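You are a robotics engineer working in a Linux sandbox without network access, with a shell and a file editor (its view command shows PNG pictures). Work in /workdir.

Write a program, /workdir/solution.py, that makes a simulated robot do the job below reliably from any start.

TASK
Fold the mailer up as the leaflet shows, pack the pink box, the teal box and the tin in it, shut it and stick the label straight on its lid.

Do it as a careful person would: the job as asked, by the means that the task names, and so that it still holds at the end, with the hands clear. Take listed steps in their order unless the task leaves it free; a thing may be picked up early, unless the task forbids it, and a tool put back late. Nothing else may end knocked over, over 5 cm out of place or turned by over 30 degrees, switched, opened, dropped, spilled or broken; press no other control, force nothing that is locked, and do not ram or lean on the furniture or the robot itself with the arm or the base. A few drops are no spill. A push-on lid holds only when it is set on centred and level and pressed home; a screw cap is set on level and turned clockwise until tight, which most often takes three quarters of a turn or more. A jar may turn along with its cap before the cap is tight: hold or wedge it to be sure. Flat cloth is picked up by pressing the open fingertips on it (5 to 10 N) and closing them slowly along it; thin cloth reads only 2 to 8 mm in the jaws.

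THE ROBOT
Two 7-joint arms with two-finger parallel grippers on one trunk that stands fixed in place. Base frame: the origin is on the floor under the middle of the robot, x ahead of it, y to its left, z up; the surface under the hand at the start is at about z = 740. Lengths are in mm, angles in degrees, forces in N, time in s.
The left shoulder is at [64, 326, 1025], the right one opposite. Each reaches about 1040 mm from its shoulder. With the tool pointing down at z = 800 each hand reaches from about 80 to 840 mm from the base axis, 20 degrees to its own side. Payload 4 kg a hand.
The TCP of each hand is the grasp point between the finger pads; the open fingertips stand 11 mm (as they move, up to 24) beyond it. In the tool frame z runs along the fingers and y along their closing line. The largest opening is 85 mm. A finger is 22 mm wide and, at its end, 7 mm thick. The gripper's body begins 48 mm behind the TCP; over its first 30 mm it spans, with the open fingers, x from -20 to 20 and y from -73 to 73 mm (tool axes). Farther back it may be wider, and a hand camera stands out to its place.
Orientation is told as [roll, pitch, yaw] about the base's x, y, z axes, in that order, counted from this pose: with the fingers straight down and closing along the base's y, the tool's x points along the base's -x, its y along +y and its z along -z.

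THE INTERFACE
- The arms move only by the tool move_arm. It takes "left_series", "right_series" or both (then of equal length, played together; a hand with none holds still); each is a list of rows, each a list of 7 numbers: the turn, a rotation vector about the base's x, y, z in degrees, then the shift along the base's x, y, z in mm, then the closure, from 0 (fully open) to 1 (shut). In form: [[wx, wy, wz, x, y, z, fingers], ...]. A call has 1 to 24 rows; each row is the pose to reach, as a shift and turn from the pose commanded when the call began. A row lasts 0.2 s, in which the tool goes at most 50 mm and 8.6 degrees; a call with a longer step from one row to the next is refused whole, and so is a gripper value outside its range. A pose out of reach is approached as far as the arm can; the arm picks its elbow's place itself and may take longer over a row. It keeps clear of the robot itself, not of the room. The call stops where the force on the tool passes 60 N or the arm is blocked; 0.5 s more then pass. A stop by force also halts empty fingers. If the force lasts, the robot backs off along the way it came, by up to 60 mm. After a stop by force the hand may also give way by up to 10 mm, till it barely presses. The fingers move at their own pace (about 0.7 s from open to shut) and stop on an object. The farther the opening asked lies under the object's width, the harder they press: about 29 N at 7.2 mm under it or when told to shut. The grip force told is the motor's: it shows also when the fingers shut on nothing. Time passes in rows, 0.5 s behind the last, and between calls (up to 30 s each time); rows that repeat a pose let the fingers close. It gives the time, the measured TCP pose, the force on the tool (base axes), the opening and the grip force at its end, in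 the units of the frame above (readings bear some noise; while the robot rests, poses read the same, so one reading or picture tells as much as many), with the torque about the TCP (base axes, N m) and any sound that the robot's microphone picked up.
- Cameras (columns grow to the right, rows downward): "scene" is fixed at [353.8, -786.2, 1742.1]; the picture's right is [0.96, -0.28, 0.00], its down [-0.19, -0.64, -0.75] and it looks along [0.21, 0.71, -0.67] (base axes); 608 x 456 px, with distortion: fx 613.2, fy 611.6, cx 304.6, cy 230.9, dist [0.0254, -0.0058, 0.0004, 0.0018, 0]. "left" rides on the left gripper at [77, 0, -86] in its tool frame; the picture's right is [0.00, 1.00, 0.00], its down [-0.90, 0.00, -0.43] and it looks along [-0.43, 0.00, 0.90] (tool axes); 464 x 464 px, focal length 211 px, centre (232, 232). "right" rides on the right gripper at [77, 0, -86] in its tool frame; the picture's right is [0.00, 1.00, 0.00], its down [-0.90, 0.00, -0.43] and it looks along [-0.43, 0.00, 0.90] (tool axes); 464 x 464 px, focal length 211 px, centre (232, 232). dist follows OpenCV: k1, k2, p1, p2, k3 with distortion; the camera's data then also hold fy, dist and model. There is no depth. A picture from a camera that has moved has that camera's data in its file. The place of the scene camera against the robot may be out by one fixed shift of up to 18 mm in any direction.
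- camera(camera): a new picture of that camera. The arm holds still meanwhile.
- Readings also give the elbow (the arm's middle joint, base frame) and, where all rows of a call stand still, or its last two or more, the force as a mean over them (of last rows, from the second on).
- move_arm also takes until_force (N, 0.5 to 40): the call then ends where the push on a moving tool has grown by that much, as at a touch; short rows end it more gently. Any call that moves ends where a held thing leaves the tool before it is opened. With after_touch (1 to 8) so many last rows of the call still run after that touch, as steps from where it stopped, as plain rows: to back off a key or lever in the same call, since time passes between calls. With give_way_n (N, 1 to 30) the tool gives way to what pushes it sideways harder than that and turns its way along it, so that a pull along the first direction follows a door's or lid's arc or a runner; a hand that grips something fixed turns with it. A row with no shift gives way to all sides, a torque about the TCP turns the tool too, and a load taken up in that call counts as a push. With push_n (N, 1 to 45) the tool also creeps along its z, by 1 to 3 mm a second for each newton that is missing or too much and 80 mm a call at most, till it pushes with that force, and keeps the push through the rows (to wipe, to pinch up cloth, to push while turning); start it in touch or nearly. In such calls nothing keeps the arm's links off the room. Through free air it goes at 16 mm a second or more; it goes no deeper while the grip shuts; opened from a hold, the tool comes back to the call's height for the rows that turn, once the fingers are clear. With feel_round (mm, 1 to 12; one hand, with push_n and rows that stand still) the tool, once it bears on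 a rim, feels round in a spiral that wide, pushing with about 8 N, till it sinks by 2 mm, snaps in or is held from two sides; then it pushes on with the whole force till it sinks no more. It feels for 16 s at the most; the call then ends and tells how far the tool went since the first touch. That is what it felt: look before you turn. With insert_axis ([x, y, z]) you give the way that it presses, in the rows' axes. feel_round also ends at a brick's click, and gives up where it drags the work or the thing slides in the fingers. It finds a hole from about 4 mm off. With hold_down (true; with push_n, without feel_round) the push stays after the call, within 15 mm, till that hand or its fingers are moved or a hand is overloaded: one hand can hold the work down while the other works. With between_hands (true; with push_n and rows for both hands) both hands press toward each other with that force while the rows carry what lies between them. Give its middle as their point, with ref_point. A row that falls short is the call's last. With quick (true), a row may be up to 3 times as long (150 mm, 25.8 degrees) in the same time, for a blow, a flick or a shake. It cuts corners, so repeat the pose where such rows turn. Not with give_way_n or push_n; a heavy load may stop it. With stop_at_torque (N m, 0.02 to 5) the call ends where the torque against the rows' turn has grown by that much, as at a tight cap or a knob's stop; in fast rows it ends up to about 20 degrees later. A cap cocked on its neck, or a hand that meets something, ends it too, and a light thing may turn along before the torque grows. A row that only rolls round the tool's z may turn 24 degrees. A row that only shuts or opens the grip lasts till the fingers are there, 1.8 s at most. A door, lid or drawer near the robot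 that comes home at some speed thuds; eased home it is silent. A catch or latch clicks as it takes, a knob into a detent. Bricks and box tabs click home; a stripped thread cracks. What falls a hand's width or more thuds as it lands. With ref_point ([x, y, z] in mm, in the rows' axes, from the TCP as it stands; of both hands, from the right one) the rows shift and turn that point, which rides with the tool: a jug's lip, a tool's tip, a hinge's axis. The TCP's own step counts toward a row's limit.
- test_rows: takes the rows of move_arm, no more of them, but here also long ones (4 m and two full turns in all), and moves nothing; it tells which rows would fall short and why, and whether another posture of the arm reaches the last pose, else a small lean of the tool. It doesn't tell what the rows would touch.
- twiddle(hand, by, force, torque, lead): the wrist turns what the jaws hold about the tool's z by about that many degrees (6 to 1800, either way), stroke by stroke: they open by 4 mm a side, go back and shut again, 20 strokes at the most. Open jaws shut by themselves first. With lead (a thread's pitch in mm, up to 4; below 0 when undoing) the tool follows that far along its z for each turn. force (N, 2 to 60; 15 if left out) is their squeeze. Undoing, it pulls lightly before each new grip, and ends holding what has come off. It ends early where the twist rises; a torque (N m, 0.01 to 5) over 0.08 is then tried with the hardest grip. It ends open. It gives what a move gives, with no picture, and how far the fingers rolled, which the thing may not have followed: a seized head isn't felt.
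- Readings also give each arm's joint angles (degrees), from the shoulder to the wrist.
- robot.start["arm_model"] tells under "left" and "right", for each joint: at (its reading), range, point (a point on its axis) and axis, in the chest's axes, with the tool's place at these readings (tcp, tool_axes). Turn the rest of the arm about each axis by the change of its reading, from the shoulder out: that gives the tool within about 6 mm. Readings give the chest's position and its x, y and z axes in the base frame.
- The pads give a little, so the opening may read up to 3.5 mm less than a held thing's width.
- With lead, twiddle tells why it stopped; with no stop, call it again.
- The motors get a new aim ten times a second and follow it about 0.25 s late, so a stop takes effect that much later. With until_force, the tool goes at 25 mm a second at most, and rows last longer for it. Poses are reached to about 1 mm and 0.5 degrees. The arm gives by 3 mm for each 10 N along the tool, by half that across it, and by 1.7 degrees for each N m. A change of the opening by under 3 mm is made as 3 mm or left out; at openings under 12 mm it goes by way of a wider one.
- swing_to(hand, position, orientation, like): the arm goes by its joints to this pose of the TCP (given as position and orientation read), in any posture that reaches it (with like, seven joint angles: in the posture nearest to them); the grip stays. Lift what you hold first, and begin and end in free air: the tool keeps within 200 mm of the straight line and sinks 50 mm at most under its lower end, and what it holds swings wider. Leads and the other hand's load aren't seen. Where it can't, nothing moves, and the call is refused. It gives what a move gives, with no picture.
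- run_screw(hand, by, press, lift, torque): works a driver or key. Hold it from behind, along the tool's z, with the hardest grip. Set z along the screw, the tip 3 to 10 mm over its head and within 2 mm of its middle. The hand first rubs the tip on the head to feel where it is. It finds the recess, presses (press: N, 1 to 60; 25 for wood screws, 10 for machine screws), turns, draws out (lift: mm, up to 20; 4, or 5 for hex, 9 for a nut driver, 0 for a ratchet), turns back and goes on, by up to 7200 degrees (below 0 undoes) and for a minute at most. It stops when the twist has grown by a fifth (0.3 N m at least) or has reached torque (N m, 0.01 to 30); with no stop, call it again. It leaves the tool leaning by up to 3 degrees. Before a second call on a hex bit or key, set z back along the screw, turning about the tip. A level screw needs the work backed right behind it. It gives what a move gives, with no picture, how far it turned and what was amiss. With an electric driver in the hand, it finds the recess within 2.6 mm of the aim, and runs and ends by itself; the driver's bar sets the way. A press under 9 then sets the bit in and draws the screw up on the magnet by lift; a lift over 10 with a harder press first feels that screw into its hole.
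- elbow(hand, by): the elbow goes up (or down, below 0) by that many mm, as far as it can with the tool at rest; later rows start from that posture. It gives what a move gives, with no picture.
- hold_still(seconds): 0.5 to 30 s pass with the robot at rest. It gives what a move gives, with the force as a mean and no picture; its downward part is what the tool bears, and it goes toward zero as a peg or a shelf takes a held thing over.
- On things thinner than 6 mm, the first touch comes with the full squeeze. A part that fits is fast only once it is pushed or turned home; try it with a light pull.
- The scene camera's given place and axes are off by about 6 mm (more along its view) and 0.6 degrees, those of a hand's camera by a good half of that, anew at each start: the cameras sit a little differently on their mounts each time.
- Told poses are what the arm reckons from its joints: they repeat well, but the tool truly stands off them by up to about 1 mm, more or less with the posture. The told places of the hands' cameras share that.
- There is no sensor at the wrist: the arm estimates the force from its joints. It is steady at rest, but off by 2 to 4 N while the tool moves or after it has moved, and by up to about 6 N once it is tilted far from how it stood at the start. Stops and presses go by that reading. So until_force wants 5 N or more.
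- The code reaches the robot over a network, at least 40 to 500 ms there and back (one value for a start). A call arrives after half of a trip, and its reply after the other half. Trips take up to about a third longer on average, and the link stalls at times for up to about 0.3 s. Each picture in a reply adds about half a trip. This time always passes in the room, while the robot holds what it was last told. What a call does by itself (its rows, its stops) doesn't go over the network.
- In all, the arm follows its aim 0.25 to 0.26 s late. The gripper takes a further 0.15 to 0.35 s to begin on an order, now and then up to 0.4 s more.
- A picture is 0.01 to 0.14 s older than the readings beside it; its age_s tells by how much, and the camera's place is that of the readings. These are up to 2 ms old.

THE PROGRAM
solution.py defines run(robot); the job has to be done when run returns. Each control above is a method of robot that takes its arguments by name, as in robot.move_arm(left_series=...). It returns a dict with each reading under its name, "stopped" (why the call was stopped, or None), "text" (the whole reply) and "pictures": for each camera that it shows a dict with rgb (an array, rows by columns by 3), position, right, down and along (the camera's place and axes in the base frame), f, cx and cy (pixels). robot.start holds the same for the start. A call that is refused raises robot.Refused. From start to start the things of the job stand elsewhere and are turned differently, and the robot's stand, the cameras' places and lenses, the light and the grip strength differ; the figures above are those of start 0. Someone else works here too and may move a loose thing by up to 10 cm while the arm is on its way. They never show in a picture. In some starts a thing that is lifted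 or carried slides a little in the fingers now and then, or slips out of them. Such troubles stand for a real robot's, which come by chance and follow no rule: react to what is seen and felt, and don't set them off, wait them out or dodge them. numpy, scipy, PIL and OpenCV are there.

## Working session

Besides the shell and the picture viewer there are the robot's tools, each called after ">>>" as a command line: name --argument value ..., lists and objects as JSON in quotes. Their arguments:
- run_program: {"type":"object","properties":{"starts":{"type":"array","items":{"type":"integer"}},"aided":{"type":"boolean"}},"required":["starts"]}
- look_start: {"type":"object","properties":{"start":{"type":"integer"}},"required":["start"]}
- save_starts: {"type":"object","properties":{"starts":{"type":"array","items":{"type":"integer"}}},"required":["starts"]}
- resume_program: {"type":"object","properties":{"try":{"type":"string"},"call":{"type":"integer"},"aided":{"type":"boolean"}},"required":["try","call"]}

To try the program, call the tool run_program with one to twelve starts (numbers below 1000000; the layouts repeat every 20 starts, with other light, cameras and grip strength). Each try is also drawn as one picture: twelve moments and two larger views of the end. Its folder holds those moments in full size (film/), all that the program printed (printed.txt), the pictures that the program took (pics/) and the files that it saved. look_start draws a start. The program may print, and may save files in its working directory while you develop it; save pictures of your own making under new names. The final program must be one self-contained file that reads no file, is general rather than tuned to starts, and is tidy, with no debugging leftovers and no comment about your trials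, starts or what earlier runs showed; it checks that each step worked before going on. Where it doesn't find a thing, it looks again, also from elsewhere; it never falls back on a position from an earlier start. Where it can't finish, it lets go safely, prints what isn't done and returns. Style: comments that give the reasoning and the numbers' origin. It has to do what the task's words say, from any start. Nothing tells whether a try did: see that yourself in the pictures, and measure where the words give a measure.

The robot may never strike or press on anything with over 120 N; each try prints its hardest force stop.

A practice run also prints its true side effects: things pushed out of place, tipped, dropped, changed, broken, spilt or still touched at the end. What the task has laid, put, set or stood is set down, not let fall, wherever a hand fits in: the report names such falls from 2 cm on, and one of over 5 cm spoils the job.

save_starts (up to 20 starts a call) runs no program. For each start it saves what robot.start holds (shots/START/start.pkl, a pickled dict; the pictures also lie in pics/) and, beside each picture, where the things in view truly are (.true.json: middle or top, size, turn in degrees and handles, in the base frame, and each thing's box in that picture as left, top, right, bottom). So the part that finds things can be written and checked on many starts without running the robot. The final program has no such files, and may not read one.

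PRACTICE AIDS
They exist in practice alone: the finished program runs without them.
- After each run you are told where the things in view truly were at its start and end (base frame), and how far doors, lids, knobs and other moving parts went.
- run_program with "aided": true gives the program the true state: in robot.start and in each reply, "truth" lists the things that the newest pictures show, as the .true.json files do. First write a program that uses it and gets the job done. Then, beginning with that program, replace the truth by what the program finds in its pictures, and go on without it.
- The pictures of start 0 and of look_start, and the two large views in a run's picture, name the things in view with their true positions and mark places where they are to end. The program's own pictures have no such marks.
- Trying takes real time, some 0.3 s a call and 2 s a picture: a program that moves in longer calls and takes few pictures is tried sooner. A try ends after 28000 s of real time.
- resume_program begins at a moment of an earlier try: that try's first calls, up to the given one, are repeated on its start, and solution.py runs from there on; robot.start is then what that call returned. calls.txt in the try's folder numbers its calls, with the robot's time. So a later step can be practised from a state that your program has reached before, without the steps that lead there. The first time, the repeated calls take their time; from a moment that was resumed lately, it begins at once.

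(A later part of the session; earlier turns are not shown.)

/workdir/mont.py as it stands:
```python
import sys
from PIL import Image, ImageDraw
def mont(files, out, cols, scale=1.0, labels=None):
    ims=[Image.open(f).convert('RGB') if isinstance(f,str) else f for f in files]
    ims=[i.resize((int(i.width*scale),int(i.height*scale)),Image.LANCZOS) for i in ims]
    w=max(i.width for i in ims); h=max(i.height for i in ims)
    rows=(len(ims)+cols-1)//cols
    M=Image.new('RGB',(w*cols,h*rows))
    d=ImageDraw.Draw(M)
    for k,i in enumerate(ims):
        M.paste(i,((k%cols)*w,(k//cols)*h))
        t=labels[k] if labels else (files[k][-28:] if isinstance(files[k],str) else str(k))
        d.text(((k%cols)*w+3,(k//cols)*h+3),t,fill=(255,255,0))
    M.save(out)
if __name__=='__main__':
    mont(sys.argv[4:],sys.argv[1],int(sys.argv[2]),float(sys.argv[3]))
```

View /workdir/v/a.png

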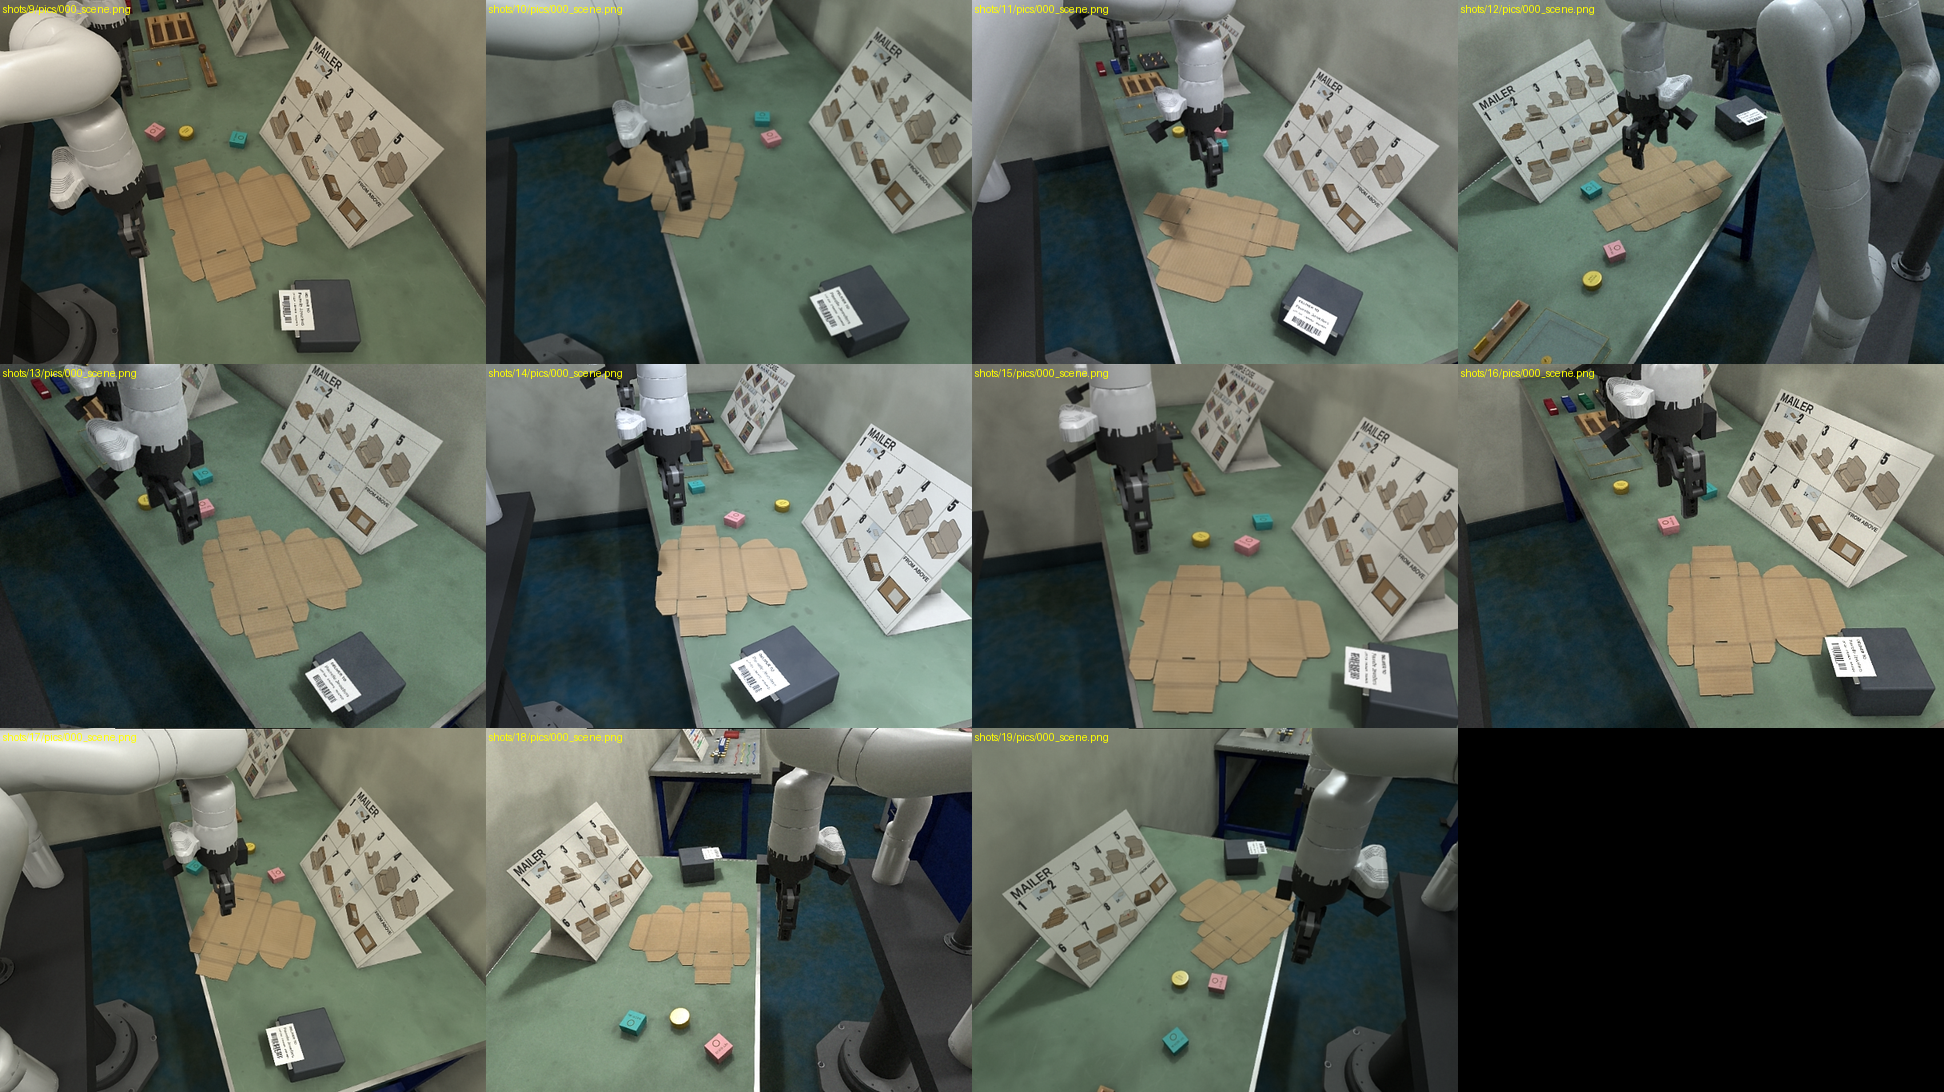

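```bash
cd /workdir; mkdir -p exp; cat > lib0.py <<'E'
import numpy as np, cv2, time
from scipy.spatial.transform import Rotation as Rot, Slerp
np.set_printoptions(precision=1, suppress=True, linewidth=200)
R0 = np.diag([-1.0, 1.0, -1.0])
def rpy2R(o): return Rot.from_euler('xyz', o, degrees=True).as_matrix() @ R0
def R2rpy(R): return Rot.from_matrix(R @ R0.T).as_euler('xyz', degrees=True)
def rot(axis, deg):
    a=np.asarray(axis,float); return Rot.from_rotvec(a/np.linalg.norm(a)*np.radians(deg)).as_matrix()
def Rz(d): return rot([0,0,1],d)
def unit(v): v=np.asarray(v,float); return v/np.linalg.norm(v)
def V(*a): return np.array(a,float)
CAMP=V(77,0,-86); CAMR=np.array([[0,1,0],[-0.9035,0,-0.4286],[-0.4286,0,0.9035]]).T  # columns right, down, along in tool
class Bot:
    def __init__(s, robot):
        s.r=robot; s.last=robot.start; s.cmd={}; s.g={}
        for h in ('left','right'):
            s.sync(h); s.g[h]=float(np.clip(1-s.last[h+'_finger_gap']/85,0,1))
    def pose(s,h): return np.array(s.last[h+'_position'],float), rpy2R(s.last[h+'_orientation'])
    def sync(s,h): s.cmd[h]=s.pose(h)
    def force(s,h): return np.array(s.last[h+'_contact_force'])
    def plan(s,h,wps,step=45,astep=8):
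        p,R=s.cmd[h]; g=s.g[h]; out=[]
        for w in wps:
            p1=p if w[0] is None else np.asarray(w[0],float); R1=R if len(w)<2 or w[1] is None else w[1]; g1=g if len(w)<3 or w[2] is None else w[2]
            rv=Rot.from_matrix(R1@R.T).as_rotvec()
            n=max(1,int(np.ceil(max(np.linalg.norm(p1-p)/step,np.degrees(np.linalg.norm(rv))/astep)-1e-6)))
            for k in range(1,n+1):
                out.append((p+(p1-p)*k/n, Rot.from_rotvec(rv*k/n).as_matrix()@R, g1))
            p,R,g=p1,R1,g1
        return out
    def play(s,paths,**kw):
        n=max(len(v) for v in paths.values())
        paths={h:v+[v[-1]]*(n-len(v)) for h,v in paths.items()}
        for i in range(0,n,24):
            a={}
            for h,v in paths.items():
                p0,R0_=s.cmd[h]
                a[h+'_series']=[[*map(float,np.degrees(Rot.from_matrix(R@R0_.T).as_rotvec())),*map(float,p-p0),float(g)] for p,R,g in v[i:i+24]]
            s.last=s.r.move_arm(**a,**kw)
            for h,v in paths.items():
                p,R,g=v[i:i+24][-1]; s.cmd[h]=(p,R); s.g[h]=g
            if s.last['stopped']:
                for h in paths: s.sync(h)
                print('STOPPED',s.last['stopped']); break
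        return s.last
    def go(s,h,*wps,step=45,astep=8,**kw): return s.play({h:s.plan(h,wps,step,astep)},**kw)
    def go2(s,l,r,step=45,astep=8,**kw): return s.play({'left':s.plan('left',l,step,astep),'right':s.plan('right',r,step,astep)},**kw)
    def swing(s,h,p,R,like=None):
        kw={} if like is None else dict(like=[float(x) for x in like])
        s.last=s.r.swing_to(hand=h,position=[float(x) for x in p],orientation=[float(x) for x in R2rpy(R)],**kw); s.sync(h)
    def pic(s,c):
        r=s.r.camera(camera=c); s.rep=r; return r['pictures'][c]
    def show(s,tag,hs=('left','right')):
        L=s.last
        print(tag,'t',L['t'],' | '.join(f"{h} p{np.array(L[h+'_position'])} o{np.array(L[h+'_orientation'])} F{np.array(L[h+'_contact_force'])} gap {L[h+'_finger_gap']} j{np.array(L[h+'_joint angles']).round(0)}" for h in hs))
def campose(eye,target,up=(0,0,1)):
    al=unit(np.asarray(target,float)-eye); rt=unit(np.cross(al,up)); dn=np.cross(al,rt)
    R=np.c_[rt,dn,al]@CAMR.T
    R=Rot.from_matrix(R).as_matrix()
    return np.asarray(eye,float)-R@CAMP, R
E
cat > exp/e1.py <<'E'
def run(robot):
    b=Bot(robot)
    print(robot.start.keys())
    t=time.time()
    r=b.go('left',(V(459,350,1033),))
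    print(r['text']); print(r.keys(), r['pictures'].keys(), time.time()-t)
    # top views of blank
    for k,(p,o) in enumerate([(V(600,66,930),[0,0,0]),(V(600,66,850),[0,0,-26]),(V(560,-50,830),[0,0,-26]),(V(640,-170,920),[0,0,-24])]):
        b.go('right',(p,rpy2R(o))); b.show('v%d'%k); b.pic('right')
    b.pic('scene')
    for k,(p,o) in enumerate([(V(600,-100,1000),[0,-40,0]),(V(700,-100,1000),[0,-60,0]),(V(700,50,1000),[0,-60,0]),(V(700,50,900),[0,-60,0]),(V(700,-50,900),[0,-60,0])]):
        b.go('right',(p,rpy2R(o))); b.show('w%d'%k); b.pic('right')
    print(b.rep['text'], b.rep.keys())
    b.pic('scene')
    print(time.time()-t)
E
cat lib0.py exp/e1.py > solution.py
```

```text
(no output)
```

>>> run_program --starts '[0]' --aided true

```text
start 0: the program ran to its end; ended at 25 s after 21 calls; force stops 0; side effects: none; picture: runs/002_start0/film.png
truly, at the start (base frame, mm): mailer middle [606.0, 66.0, 741.0], turned -116.0 degrees; pink box middle [514.0, 333.0, 752.0], turned 168.0 degrees; mailer inside top [609.0, 65.0, 743.0], turned -116.0 degrees; teal box middle [752.0, 320.0, 752.0], turned -117.0 degrees; tin middle [744.0, 431.0, 750.0], turned 116.0 degrees; label middle [670.0, -181.0, 816.0], turned -114.0 degrees; mailer left front ear middle [589.0, 198.0, 741.0], turned to -0.0 degrees (shut 90.0, open 0.0); mailer right inner wall middle [530.0, -89.0, 741.0], turned to 0.0 degrees (shut 90.0, open 0.0); mailer right front ear middle [492.0, -2.0, 741.0], turned to -0.0 degrees (shut 90.0, open 0.0); mailer right wall top middle [542.0, -65.0, 741.0], turned to 0.0 degrees (shut 90.0, open 0.0); mailer right outer wall middle [554.0, -40.0, 741.0], turned to -0.0 degrees (shut 90.0, open 0.0); mailer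 front wall middle [539.0, 98.0, 741.0], turned to 0.0 degrees (shut 90.0, open 0.0); mailer right back ear middle [623.0, -65.0, 741.0], turned to 0.0 degrees (shut 90.0, open 0.0); mailer left wall top middle [669.0, 198.0, 741.0], turned to 0.0 degrees (shut 90.0, open 0.0); mailer left outer wall middle [657.0, 173.0, 741.0], turned to -0.0 degrees (shut 90.0, open 0.0); mailer left inner wall middle [681.0, 222.0, 741.0], turned to 0.0 degrees (shut 90.0, open 0.0)
truly, at the end (base frame, mm): mailer middle [606.0, 66.0, 741.0], turned -116.0 degrees; pink box middle [514.0, 333.0, 752.0], turned 168.0 degrees; mailer inside top [609.0, 65.0, 743.0], turned -116.0 degrees; teal box middle [752.0, 320.0, 752.0], turned -117.0 degrees; tin middle [744.0, 431.0, 750.0], turned 116.0 degrees; label middle [670.0, -181.0, 816.0], turned -114.0 degrees; mailer right lid wing middle [695.0, -87.0, 741.0], turned to 0.0 degrees (shut 90.0, open 0.0); mailer lid middle [738.0, 3.0, 741.0], turned to -0.0 degrees (shut 90.0, open 0.0); mailer right back ear middle [623.0, -65.0, 741.0], turned to 0.0 degrees (shut 90.0, open 0.0); mailer back wall middle [672.0, 34.0, 741.0], turned to -0.0 degrees (shut 90.0, open 0.0); mailer tuck flap middle [799.0, -28.0, 741.0], turned to -0.0 degrees (shut 90.0, open 0.0); label feeder middle [719.0, -203.0, 777.0], turned -114.0 degrees; mailer right outer wall middle [554.0, -40.0, 741.0], turned to -0.0 degrees (shut 90.0, open 0.0); mailer right wall top middle [542.0, -65.0, 741.0], turned to 0.0 degrees (shut 90.0, open 0.0); mailer left lid wing middle [781.0, 92.0, 741.0], turned to 0.0 degrees (shut 90.0, open 0.0); mailer right inner wall middle [530.0, -89.0, 741.0], turned to 0.0 degrees (shut 90.0, open 0.0)
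truly, parts that move: mailer left front ear turns from 90 (shut) to 0 (open) degrees: -0 at the start, -0 to -0 on the way, -0 at the end; mailer right inner wall turns from 90 (shut) to 0 (open) degrees: 0 at the start, 0 to 0 on the way, 0 at the end; mailer right front ear turns from 90 (shut) to 0 (open) degrees: -0 at the start, -0 to -0 on the way, -0 at the end; mailer right wall top turns from 90 (shut) to 0 (open) degrees: 0 at the start, 0 to 0 on the way, 0 at the end; mailer right outer wall turns from 90 (shut) to 0 (open) degrees: -0 at the start, -0 to -0 on the way, -0 at the end; mailer front wall turns from 90 (shut) to 0 (open) degrees: 0 at the start, 0 to 0 on the way, 0 at the end; mailer right back ear turns from 90 (shut) to 0 (open) degrees: 0 at the start, 0 to 0 on the way, 0 at the end; mailer left wall top turns from 90 (shut) to 0 (open) degrees: 0 at the start, 0 to 0 on the way, 0 at the end
ow', 'right_position', 'right_orientation', 'right_contact_force', 'right_ft_torque', 'right_finger_gap', 'right_grasp_force', 'right_joint angles', 'right_elbow', "left joints allow a turn about the tool's z of", 'chest position', 'chest axes', 'truth', 'pictures']) dict_keys([]) 1.2762598991394043
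v0 t 3.2 left p[ 458.9  350.2 1032.9] o[ 0.1 -0.1  0. ] F[ 0.7 -0.7 -1.1] gap 85.1 j[125. -49.  78.  95.  48.  96. 133.] | right p[599.7  65.7 929.9] o[-0.2  0.2 -0.1] F[-0.7  0.7 -0.3] gap 85.1 j[ 32.  59. -16.  33.  14.  89. 139.]
v1 t 5.6 left p[ 458.8  350.2 1032.9] o[ 0.  -0.1  0. ] F[ 0.7 -0.7 -1. ] gap 85.1 j[125. -49.  78.  95.  48.  96. 133.] | right p[598.9  66.2 849.9] o[  0.   -0.2 -26.3] F[-2.2  2.7 -0.9] gap 85.1 j[ 32.  60. -12.  44.  11.  76. 113.]
v2 t 7.8 left p[ 459.   350.2 1032.8] o[ 0.  -0.1  0. ] F[ 1.3 -0.2  0. ] gap 85.1 j[125. -49.  78.  95.  48.  96. 133.] | right p[560.  -49.8 830.8] o[  0.3  -0.3 -26.1] F[-2.   1.3 -1.7] gap 85.1 j[ 23.  48. -12.  76.  11.  57. 117.]
v3 t 10.1 left p[ 459.   350.4 1032.8] o[ 0.  -0.1  0. ] F[ 1.1 -0.4  0.3] gap 85.1 j[125. -49.  78.  95.  48.  96. 133.] | right p[ 640.  -169.8  919.8] o[  0.2   0.1 -24.1] F[-1.   1.1  0. ] gap 85.1 j[  9.  46. -14.  61.  11.  74. 134.]
w0 t 13.3 left p[ 458.8  350.5 1032.7] o[0. 0. 0.] F[ 0.4  0.  -0.6] gap 85.1 j[125. -49.  78.  95.  48.  96. 133.] | right p[600.  -99.2 999.9] o[  0. -40.   0.] F[-1.   1.1 -0.4] gap 85.1 j[ 36.  21.   3. 104.  46.  28. 110.]
w1 t 16.4 left p[ 458.9  350.5 1032.8] o[ 0.  -0.1  0. ] F[ 0.6 -0.3 -0.7] gap 85.1 j[125. -49.  78.  95.  48.  96. 133.] | right p[ 700.5  -99.6 1000.5] o[  0.  -59.8  -0.2] F[-2.6  2.   0.7] gap 85.1 j[ 73.  49.  70. 106.  60. -15.  76.]
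w2 t 18.8 left p[ 458.9  350.3 1032.9] o[ 0.  -0.1  0. ] F[ 0.4  0.1 -0.4] gap 85.1 j[125. -49.  78.  95.  48.  96. 133.] | right p[ 700.4   49.5 1000.3] o[ -0.1 -59.8  -0.4] F[-0.8  0.3  1. ] gap 85.1 j[65. 44. 34. 85. 59. 21. 80.]
w3 t 21.3 left p[ 458.9  350.4 1032.8] o[ 0.  -0.1  0. ] F[ 1.2  1.2 -0.4] gap 85.1 j[125. -49.  78.  95.  48.  96. 133.] | right p[700.   50.  900.7] o[  0.1 -59.8  -0.3] F[-1.8  1.5  1.6] gap 85.1 j[74. 60. 52. 89. 55.  5. 68.]
w4 t 23.4 left p[ 458.9  350.5 1032.8] o[ 0.  -0.1  0. ] F[ 1.2  1.3 -0.2] gap 85.1 j[125. -49.  78.  95.  48.  96. 133.] | right p[700.1 -49.8 900. ] o[  0.1 -59.8  -0.2] F[-2.   2.1  0.7] gap 85.1 j[ 77.  68.  72. 104.  48. -20.  69.]
taken dict_keys(['stopped', 'text', 'taken', 'truth', 'pictures'])
25.022929191589355
```

```bash
cd /workdir; ls -R runs/002_start0 | head -70; head -40 runs/002_start0/printed.txt | cut -c1-600; cat runs/002_start0/calls.txt | cut -c1-200; python3 mont.py v/a.png 3 1.3 runs/002_start0/pics/*right.png
```

```text
runs/002_start0:
calls.txt
film
film.png
pics
printed.txt
solution.py

runs/002_start0/film:
00_0s.png
01_6s.png
02_6s.png
03_11s.png
04_11s.png
05_16s.png
06_16s.png
07_22s.png
08_22s.png
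09_24s.png
10_24s.png
11_25s.png

runs/002_start0/pics:
000_left.json
000_left.png
000_right.json
000_right.png
000_scene.json
000_scene.png
003_right.json
003_right.png
006_right.json
006_right.png
008_right.json
008_right.png
010_right.json
010_right.png
011_scene.json
011_scene.png
013_right.json
013_right.png
016_right.json
016_right.png
018_right.json
018_right.png
020_right.json
020_right.png
023_right.json
023_right.png
024_scene.json
024_scene.png
dict_keys(['stopped', 'text', 't', 'left_position', 'left_orientation', 'left_contact_force', 'left_ft_torque', 'left_finger_gap', 'left_grasp_force', 'left_joint angles', 'left_elbow', 'right_position', 'right_orientation', 'right_contact_force', 'right_ft_torque', 'right_finger_gap', 'right_grasp_force', 'right_joint angles', 'right_elbow', 'chest position', 'chest axes', 'truth', 'pictures', 'arm_model'])
t: 1.1
left_position: [458.5, 350.5, 1032.8]
left_orientation: [-0.2, -0.1, 0.0]
left_contact_force: [1.0, -1.1, -0.2]
left_ft_torque: [0.09, -0.12, 0.12]
left_finger_gap: 85.1
left_grasp_force: 0.0
left_joint angles: [124.9, -49.3, 77.4, 95.1, 48.0, 96.0, 133.0]
left_elbow: [248.0, 582.0, 1303.8]
right_position: [452.2, -84.3, 1068.6]
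right_orientation: [0.0, 0.1, -0.1]
right_contact_force: [-1.6, -0.9, 0.4]
right_ft_torque: [0.13, -0.29, 0.0]
right_finger_gap: 85.1
right_grasp_force: 0.0
right_joint angles: [19.2, 22.5, -19.6, 75.6, 7.4, 83.3, 141.5]
right_elbow: [212.1, -283.1, 1414.3]
left joints allow a turn about the tool's z of: [50.0, -360.0]
chest position: [0.1, -0.1, 1024.9]
chest axes: [[1.0, 0.0, 0.0], [0.0, 1.0, 0.0], [0.0, 0.0, 1.0]]
dict_keys(['stopped', 'text', 't', 'left_position', 'left_orientation', 'left_contact_force', 'left_ft_torque', 'left_finger_gap', 'left_grasp_force', 'left_joint angles', 'left_elbow', 'right_position', 'right_orientation', 'right_contact_force', 'right_ft_torque', 'right_finger_gap', 'right_grasp_force', 'right_joint angles', 'right_elbow', "left joints allow a turn about the tool's z of", 'chest position', 'chest axes', 'truth', 'pictures']) dict_keys([]) 1.2762598991394043
v0 t 3.2 left p[ 458.9  350.2 1032.9] o[ 0.1 -0.1  0. ] F[ 0.7 -0.7 -1.1] gap 85.1 j[125. -49.  78.  95.  48.  96. 133.] | right p[599.7  65.7 929.9] o[-0.2  0.2 -0.1] F[-0.7  0.7 -0.3] gap 85.1 j[ 32.  59. -16.  33.  14.  89. 139.]
v1 t 5.6 left p[ 458.8  350.2 1032.9] o[ 0.  -0.1  0. ] F[ 0.7 -0.7 -1. ] gap 85.1 j[125. -49.  78.  95.  48.  96. 133.] | right p[598.9  66.2 849.9] o[  0.   -0.2 -26.3] F[-2.2  2.7 -0.9] gap 85.1 j[ 32.  60. -12.  44.  11.  76. 113.]
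v2 t 7.8 left p[ 459.   350.2 1032.8] o[ 0.  -0.1  0. ] F[ 1.3 -0.2  0. ] gap 85.1 j[125. -49.  78.  95.  48.  96. 133.] | right p[560.  -49.8 830.8] o[  0.3  -0.3 -26.1] F[-2.   1.3 -1.7] gap 85.1 j[ 23.  48. -12.  76.  11.  57. 117.]
v3 t 10.1 left p[ 459.   350.4 1032.8] o[ 0.  -0.1  0. ] F[ 1.1 -0.4  0.3] gap 85.1 j[125. -49.  78.  95.  48.  96. 133.] | right p[ 640.  -169.8  919.8] o[  0.2   0.1 -24.1] F[-1.   1.1  0. ] gap 85.1 j[  9.  46. -14.  61.  11.  74. 134.]
w0 t 13.3 left p[ 458.8  350.5 1032.7] o[0. 0. 0.] F[ 0.4  0.  -0.6] gap 85.1 j[125. -49.  78.  95.  48.  96. 133.] | right p[600.  -99.2 999.9] o[  0. -40.   0.] F[-1.   1.1 -0.4] gap 85.1 j[ 36.  21.   3. 104.  46.  28. 110.]
w1 t 16.4 left p[ 458.9  350.5 1032.8] o[ 0.  -0.1  0. ] F[ 0.6 -0.3 -0.7] gap 85.1 j[125. -49.  78.  95.  48.  96. 133.] | right p[ 700.5  -99.6 1000.5] o[  0.  -59.8  -0.2] F[-2.6  2.   0.7] gap 85.1 j[ 73.  49.  70. 106.  60. -15.  76.]
w2 t 18.8 left p[ 458.9  350.3 1032.9] o[ 0.  -0.1  0. ] F[ 0.4  0.1 -0.4] gap 85.1 j[125. -49.  78.  95.  48.  96. 133.] | right p[ 700.4   49.5 1000.3] o[ -0.1 -59.8  -0.4] F[-0.8  0.3  1. ] gap 85.1 j[65. 44. 34. 85. 59. 21. 80.]
w3 t 21.3 left p[ 458.9  350.4 1032.8] o[ 0.  -0.1  0. ] F[ 1.2  1.2 -0.4] gap 85.1 j[125. -49.  78.  95.  48.  96. 133.] | right p[700.   50.  900.7] o[  0.1 -59.8  -0.3] F[-1.8  1.5  1.6] gap 85.1 j[74. 60. 52. 89. 55.  5. 68.]
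w4 t 23.4 left p[ 458.9  350.5 1032.8] o[ 0.  -0.1  0. ] F[ 1.2  1.3 -0.2] gap 85.1 j[125. -49.  78.  95.  48.  96. 133.] | right p[700.1 -49.8 900. ] o[  0.1 -59.8  -0.2] F[-2.   2.1  0.7] gap 85.1 j[ 77.  68.  72. 104.  48. -20.  69.]
taken dict_keys(['stopped', 'text', 'taken', 'truth', 'pictures'])
25.022929191589355
1 1.1 s move_arm
2 3.2 s move_arm
3 3.6 s camera
4 5.6 s move_arm
5 6.1 s camera
6 7.8 s move_arm
7 8.2 s camera
8 10.1 s move_arm
9 10.4 s camera
10 11.0 s camera
11 13.3 s move_arm
12 13.8 s camera
13 16.4 s move_arm
14 16.9 s camera
15 18.8 s move_arm
16 19.2 s camera
17 21.3 s move_arm
18 21.7 s camera
19 23.4 s move_arm
20 23.8 s camera
21 24.4 s camera
```

View /workdir/v/a.png

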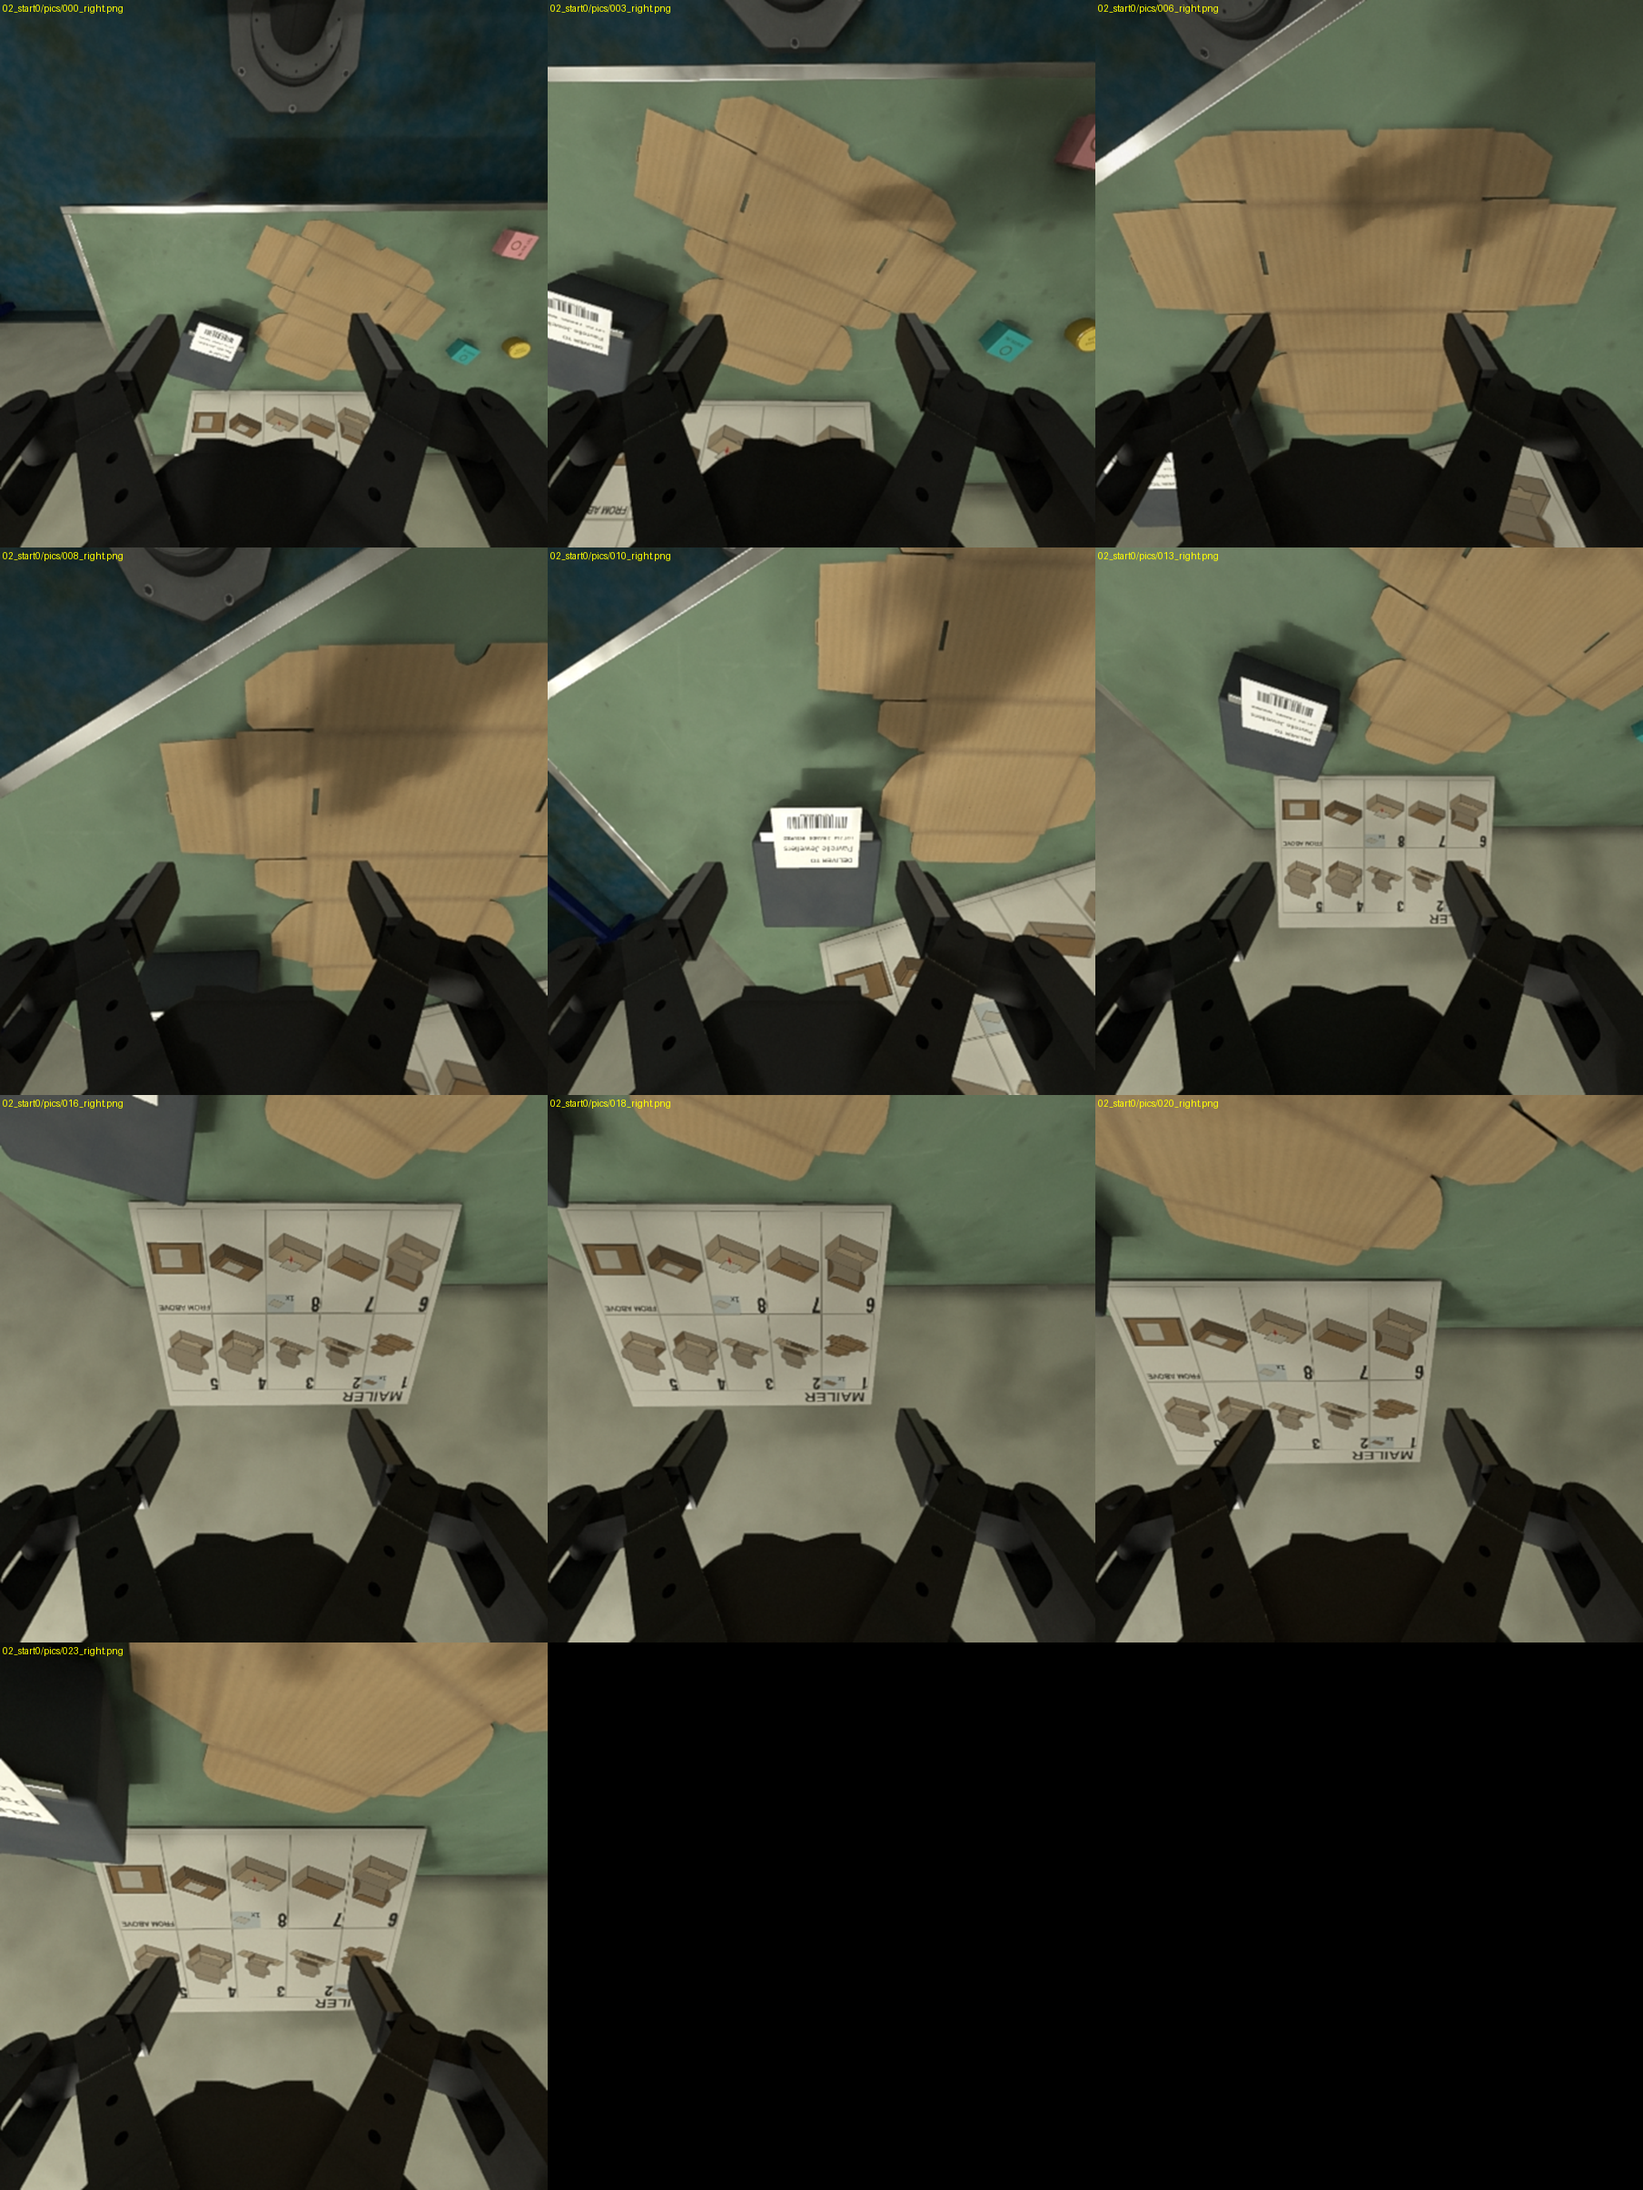

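```bash
cd /workdir; cat > vis0.py <<'E'
import json, numpy as np, cv2
from PIL import Image
def load(path):
    c=json.load(open(path+'.json'))
    for k in ('position','right','down','along'): c[k]=np.array(c[k],float)
    c['rgb']=np.array(Image.open(path+'.png').convert('RGB'))
    return c
def ray(c,u,v):
    x=(u-c['cx'])/c['f']; y=(v-c['cy'])/c.get('fy',c['f'])
    d=c['along']+x*c['right']+y*c['down']; return d/np.linalg.norm(d)
def hit(c,u,v,z):
    d=ray(c,u,v); return c['position']+d*(z-c['position'][2])/d[2]
def tri(obs):
    A=np.zeros((3,3)); b=np.zeros(3)
    for c,u,v in obs:
        d=ray(c,u,v); M=np.eye(3)-np.outer(d,d); A+=M; b+=M@c['position']
    return np.linalg.solve(A,b)
def proj(c,P):
    d=np.asarray(P,float)-c['position']; z=d@c['along']; x=d@c['right']/z; y=d@c['down']/z
    if 'dist' in c:
        k1,k2,p1,p2,k3=c['dist']; r2=x*x+y*y; f=1+k1*r2+k2*r2*r2+k3*r2**3
        x,y=x*f+2*p1*x*y+p2*(r2+2*x*x), y*f+p1*(r2+2*y*y)+2*p2*x*y
    return np.stack([c['cx']+c['f']*x,c['cy']+c.get('fy',c['f'])*y],-1),z
def warp(c,o,ex,ey,w,h):
    X,Y=np.meshgrid(np.arange(w),np.arange(h))
    P=np.asarray(o,float)+X[...,None]*np.asarray(ex,float)+Y[...,None]*np.asarray(ey,float)
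    uv,z=proj(c,P)
    return cv2.remap(c['rgb'],uv[...,0].astype(np.float32),uv[...,1].astype(np.float32),cv2.INTER_CUBIC)
E
python3 - <<'E'
from vis0 import *
np.set_printoptions(precision=1,suppress=True)
d='runs/002_start0/pics/'
a=load(d+'016_right'); b=load(d+'018_right'); c=load(d+'020_right')
k=464/553
print(tri([(a,466*k,(1217-1106)*k),(b,(900-553)*k,(1217-1106)*k),(c,(1455-1106)*k,(1294-1106)*k)]))
print(tri([(a,412*k,(1417-1106)*k),(b,(880-553)*k,(1417-1106)*k),(c,(1434-1106)*k,(1476-1106)*k)]))
print(tri([(a,172*k,(1419-1106)*k),(b,(640-553)*k,(1420-1106)*k),(c,(1188-1106)*k,(1479-1106)*k)]))
E
```

```text
[885.5 139.  743. ]
[1032.7  138.4 1000.6]
[1027.8 -281.1 1004.7]
```

```bash
cd /workdir; cat > exp/e2.py <<'E'
def run(robot):
    b=Bot(robot)
    b.go('left',(V(459,400,1100),))
    o=V(885,139,743); up=unit(V(146,0,259)); n=V(-up[2],0,up[0])
    first=True
    for u,w in [(90,195),(210,195),(330,195),(330,110),(210,110),(90,110)]:
        t=o+V(0,-u,0)+up*w
        p,R=campose(t+n*148,t,up=-up)
        if first: b.go('right',(p+n*120,R)); first=False
        b.go('right',(p,R)); b.show('a',['right']); b.pic('right')
    b.go('right',(p+n*150,R))
E
cat lib0.py exp/e2.py > solution.py
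```

```text
(no output)
```

>>> run_program --starts '[0]'

```text
start 0: the program ran to its end; ended at 22 s after 15 calls; force stops 0; side effects: none; picture: runs/003_start0/film.png
truly, at the start (base frame, mm): mailer middle [606.0, 66.0, 741.0], turned -116.0 degrees; pink box middle [514.0, 333.0, 752.0], turned 168.0 degrees; mailer inside top [609.0, 65.0, 743.0], turned -116.0 degrees; teal box middle [752.0, 320.0, 752.0], turned -117.0 degrees; tin middle [744.0, 431.0, 750.0], turned 116.0 degrees; label middle [670.0, -181.0, 816.0], turned -114.0 degrees; mailer left front ear middle [589.0, 198.0, 741.0], turned to -0.0 degrees (shut 90.0, open 0.0); mailer right inner wall middle [530.0, -89.0, 741.0], turned to 0.0 degrees (shut 90.0, open 0.0); mailer right front ear middle [492.0, -2.0, 741.0], turned to -0.0 degrees (shut 90.0, open 0.0); mailer right wall top middle [542.0, -65.0, 741.0], turned to 0.0 degrees (shut 90.0, open 0.0); mailer right outer wall middle [554.0, -40.0, 741.0], turned to -0.0 degrees (shut 90.0, open 0.0); mailer front wall middle [539.0, 98.0, 741.0], turned to 0.0 degrees (shut 90.0, open 0.0); mailer right back ear middle [623.0, -65.0, 741.0], turned to 0.0 degrees (shut 90.0, open 0.0); mailer left wall top middle [669.0, 198.0, 741.0], turned to 0.0 degrees (shut 90.0, open 0.0); mailer left outer wall middle [657.0, 173.0, 741.0], turned to -0.0 degrees (shut 90.0, open 0.0); mailer left inner wall middle [681.0, 222.0, 741.0], turned to 0.0 degrees (shut 90.0, open 0.0)
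truly, at the end (base frame, mm): mailer middle [606.0, 66.0, 741.0], turned -116.0 degrees; pink box middle [514.0, 333.0, 752.0], turned 168.0 degrees; mailer inside top [609.0, 65.0, 743.0], turned -116.0 degrees; teal box middle [752.0, 320.0, 752.0], turned -117.0 degrees; tin middle [744.0, 431.0, 750.0], turned 116.0 degrees; label middle [670.0, -181.0, 816.0], turned -114.0 degrees; mailer back wall middle [672.0, 34.0, 741.0], turned to -0.0 degrees (shut 90.0, open 0.0); mailer right back ear middle [623.0, -65.0, 741.0], turned to 0.0 degrees (shut 90.0, open 0.0); mailer right outer wall middle [554.0, -40.0, 741.0], turned to -0.0 degrees (shut 90.0, open 0.0); mailer lid middle [738.0, 3.0, 741.0], turned to -0.0 degrees (shut 90.0, open 0.0); mailer front wall middle [539.0, 98.0, 741.0], turned to 0.0 degrees (shut 90.0, open 0.0); mailer right wall top middle [542.0, -65.0, 741.0], turned to 0.0 degrees (shut 90.0, open 0.0); mailer right lid wing middle [695.0, -87.0, 741.0], turned to 0.0 degrees (shut 90.0, open 0.0); mailer left back ear middle [719.0, 135.0, 741.0], turned to 0.0 degrees (shut 90.0, open 0.0); mailer right front ear middle [492.0, -2.0, 741.0], turned to -0.0 degrees (shut 90.0, open 0.0); mailer left outer wall middle [657.0, 173.0, 741.0], turned to -0.0 degrees (shut 90.0, open 0.0)
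truly, parts that move: mailer left front ear turns from 90 (shut) to 0 (open) degrees: -0 at the start, -0 to -0 on the way, -0 at the end; mailer right inner wall turns from 90 (shut) to 0 (open) degrees: 0 at the start, 0 to 0 on the way, 0 at the end; mailer right front ear turns from 90 (shut) to 0 (open) degrees: -0 at the start, -0 to -0 on the way, -0 at the end; mailer right wall top turns from 90 (shut) to 0 (open) degrees: 0 at the start, 0 to 0 on the way, 0 at the end; mailer right outer wall turns from 90 (shut) to 0 (open) degrees: -0 at the start, -0 to -0 on the way, -0 at the end; mailer front wall turns from 90 (shut) to 0 (open) degrees: 0 at the start, 0 to 0 on the way, 0 at the end; mailer right back ear turns from 90 (shut) to 0 (open) degrees: 0 at the start, 0 to 0 on the way, 0 at the end; mailer left wall top turns from 90 (shut) to 0 (open) degrees: 0 at the start, 0 to 0 on the way, 0 at the end
a t 6.8 right p[ 805.3   27.7 1019.8] o[  0.3 -30.6   0. ] F[-1.9  0.3  0.1] gap 85.1 j[ 31.  69.  -8.   2.  23.  83. 151.]
a t 9.5 right p[ 805.5  -92.5 1020.7] o[  0.4 -30.6  -0.1] F[-0.9  0.2  0.6] gap 85.1 j[ 18.  50. -10.  43.  21.  60. 151.]
a t 12.3 right p[ 805.6 -212.  1019.4] o[  0.3 -30.6   0. ] F[-1.5 -0.1 -0.1] gap 85.1 j[  5.  44. -13.  55.  19.  53. 160.]
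a t 14.3 right p[ 763.3 -212.1  945.9] o[  0.4 -30.8  -0.1] F[-2.9  0.7  0.6] gap 85.1 j[  6.  41. -11.  74.  23.  36. 153.]
a t 17.1 right p[764.4 -93.5 945.9] o[  0.3 -30.6   0. ] F[-1.1  1.   0.5] gap 85.1 j[ 19.  46.  -8.  64.  25.  44. 142.]
a t 19.3 right p[763.6  27.4 945.1] o[  0.3 -30.5   0. ] F[-1.7  1.1  0.2] gap 85.1 j[ 31.  55.  -5.  46.  25.  56. 137.]
```

```bash
cd /workdir; cat > exp/e2.py <<'E'
def run(robot):
    b=Bot(robot)
    o=V(885,139,743); up=unit(V(146,0,259)); n=V(-up[2],0,up[0])
    R=rpy2R([0,-62,0])
    b.go2([(V(459,450,1100),)],[(V(600,-250,1050),R)])
    for u,w in [(330,215),(210,215),(210,100),(330,100)]:
        t=o+V(0,-u,0)+up*w
        p=t+n*40
        b.go('right',(p,R)); b.show('a',['right']); b.sync('right'); b.pic('right')
    b.go('right',(V(600,-300,1050),R))
    b.go('left',(V(600,200,1050),R))
    for u,w in [(90,215),(90,100)]:
        t=o+V(0,-u,0)+up*w
        p=t+n*40
        b.go('left',(p,R)); b.show('a',['left']); b.sync('left'); b.pic('left')
    b.go('left',(V(600,200,1050),R))
E
cat lib0.py exp/e2.py > solution.py
```

```text
(no output)
```

>>> run_program --starts '[0]' --aided true

```text
start 0: the program ran to its end; ended at 29 s after 16 calls; force stops 0; side effects: none; picture: runs/004_start0/film.png
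truly, at the start (base frame, mm): mailer middle [606.0, 66.0, 741.0], turned -116.0 degrees; pink box middle [514.0, 333.0, 752.0], turned 168.0 degrees; mailer inside top [609.0, 65.0, 743.0], turned -116.0 degrees; teal box middle [752.0, 320.0, 752.0], turned -117.0 degrees; tin middle [744.0, 431.0, 750.0], turned 116.0 degrees; label middle [670.0, -181.0, 816.0], turned -114.0 degrees; mailer left front ear middle [589.0, 198.0, 741.0], turned to -0.0 degrees (shut 90.0, open 0.0); mailer right inner wall middle [530.0, -89.0, 741.0], turned to 0.0 degrees (shut 90.0, open 0.0); mailer right front ear middle [492.0, -2.0, 741.0], turned to -0.0 degrees (shut 90.0, open 0.0); mailer right wall top middle [542.0, -65.0, 741.0], turned to 0.0 degrees (shut 90.0, open 0.0); mailer right outer wall middle [554.0, -40.0, 741.0], turned to -0.0 degrees (shut 90.0, open 0.0); mailer front wall middle [539.0, 98.0, 741.0], turned to 0.0 degrees (shut 90.0, open 0.0); mailer right back ear middle [623.0, -65.0, 741.0], turned to 0.0 degrees (shut 90.0, open 0.0); mailer left wall top middle [669.0, 198.0, 741.0], turned to 0.0 degrees (shut 90.0, open 0.0); mailer left outer wall middle [657.0, 173.0, 741.0], turned to -0.0 degrees (shut 90.0, open 0.0); mailer left inner wall middle [681.0, 222.0, 741.0], turned to 0.0 degrees (shut 90.0, open 0.0)
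truly, at the end (base frame, mm): mailer middle [606.0, 66.0, 741.0], turned -116.0 degrees; pink box middle [514.0, 333.0, 752.0], turned 168.0 degrees; mailer inside top [609.0, 65.0, 743.0], turned -116.0 degrees; teal box middle [752.0, 320.0, 752.0], turned -117.0 degrees; tin middle [744.0, 431.0, 750.0], turned 116.0 degrees; label middle [633.0, -223.0, 815.0], turned -117.0 degrees; label feeder middle [680.0, -247.0, 777.0], turned -117.0 degrees; mailer left front ear middle [589.0, 198.0, 741.0], turned to -0.0 degrees (shut 90.0, open 0.0); mailer left outer wall middle [657.0, 173.0, 741.0], turned to -0.0 degrees (shut 90.0, open 0.0); mailer left wall top middle [669.0, 198.0, 741.0], turned to 0.0 degrees (shut 90.0, open 0.0); mailer left inner wall middle [681.0, 222.0, 741.0], turned to 0.0 degrees (shut 90.0, open 0.0); mailer front wall middle [539.0, 98.0, 741.0], turned to 0.0 degrees (shut 90.0, open 0.0); mailer left back ear middle [719.0, 135.0, 741.0], turned to 0.0 degrees (shut 90.0, open 0.0); mailer back wall middle [672.0, 34.0, 741.0], turned to -0.0 degrees (shut 90.0, open 0.0); mailer left lid wing middle [781.0, 92.0, 741.0], turned to 0.0 degrees (shut 90.0, open 0.0); mailer right inner wall middle [530.0, -89.0, 741.0], turned to 0.0 degrees (shut 90.0, open 0.0)
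truly, parts that move: mailer left front ear turns from 90 (shut) to 0 (open) degrees: -0 at the start, -0 to -0 on the way, -0 at the end; mailer right inner wall turns from 90 (shut) to 0 (open) degrees: 0 at the start, 0 to 0 on the way, 0 at the end; mailer right front ear turns from 90 (shut) to 0 (open) degrees: -0 at the start, -0 to -0 on the way, -0 at the end; mailer right wall top turns from 90 (shut) to 0 (open) degrees: 0 at the start, 0 to 0 on the way, 0 at the end; mailer right outer wall turns from 90 (shut) to 0 (open) degrees: -0 at the start, -0 to -0 on the way, -0 at the end; mailer front wall turns from 90 (shut) to 0 (open) degrees: 0 at the start, 0 to 0 on the way, 0 at the end; mailer right back ear turns from 90 (shut) to 0 (open) degrees: 0 at the start, 0 to 0 on the way, 0 at the end; mailer left wall top turns from 90 (shut) to 0 (open) degrees: 0 at the start, 0 to 0 on the way, 0 at the end
a t 6.9 right p[ 956.1 -191.3  950.8] o[ -0.1 -62.    0.3] F[-0.9  1.4  1. ] gap 85.1 j[ 24.  61.  29.  60. 117.  -5.  37.]
a t 9.1 right p[954.9 -69.7 948.6] o[  0.  -61.9  -0.2] F[0.  0.1 1.3] gap 85.1 j[ 41.  73.  62.  47. 122. -20.  -1.]
a t 12.0 right p[899.6 -71.4 851.5] o[  0.  -61.9  -0.2] F[-1.6  0.3  1. ] gap 85.1 j[ 40.  69.  34.  66. 121.   6.  19.]
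a t 14.2 right p[ 901.8 -185.8  852. ] o[  1.9 -63.   -2.3] F[3.3 7.4 0.1] gap 85.1 j[ 19.  62.   9.  76. 152.  20.  12.]
a t 24.2 left p[896.   75.9 966.4] o[  0.2 -62.1  -0.1] F[-1.3  1.2  1.7] gap 85.1 j[175. -80.  95.  66. 138.  65. 104.]
a t 25.9 left p[896.   76.1 960.2] o[  0.2 -62.1  -0.1] F[-0.3  0.6  0.7] gap 85.1 j[175. -80.  95.  67. 138.  64. 104.]
```

```bash
cd /workdir; python3 - <<'E'
from vis0 import *
import glob
d=sorted(glob.glob('runs/*'))[-1]
fs=sorted(glob.glob(d+'/pics/*.png'))[3:]
o=np.array([885,139,743.]); up=np.array([146,0,259.]); up/=np.linalg.norm(up)
k=3.6
acc=np.zeros((int(297*k),int(420*k),3)); best=np.zeros(acc.shape[:2])
for f in fs:
    c=load(f[:-4])
    X,Y=np.meshgrid(np.arange(acc.shape[1]),np.arange(acc.shape[0]))
    P=o+up*297+X[...,None]*np.array([0,-1,0])/k-Y[...,None]*up/k
    uv,z=proj(c,P)
    im=cv2.remap(c['rgb'],uv[...,0].astype(np.float32),uv[...,1].astype(np.float32),cv2.INTER_CUBIC)
    w=((uv[...,0]>0)&(uv[...,0]<463)&(uv[...,1]>0)&(uv[...,1]<262))/np.linalg.norm(P-c['position'],axis=2)
    m=w>best; acc[m]=im[m]; best[m]=w[m]
Image.fromarray(np.clip(acc*1.3,0,255).astype(np.uint8)).save('v/leaf.png')
E
```

```text
(no output)
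```

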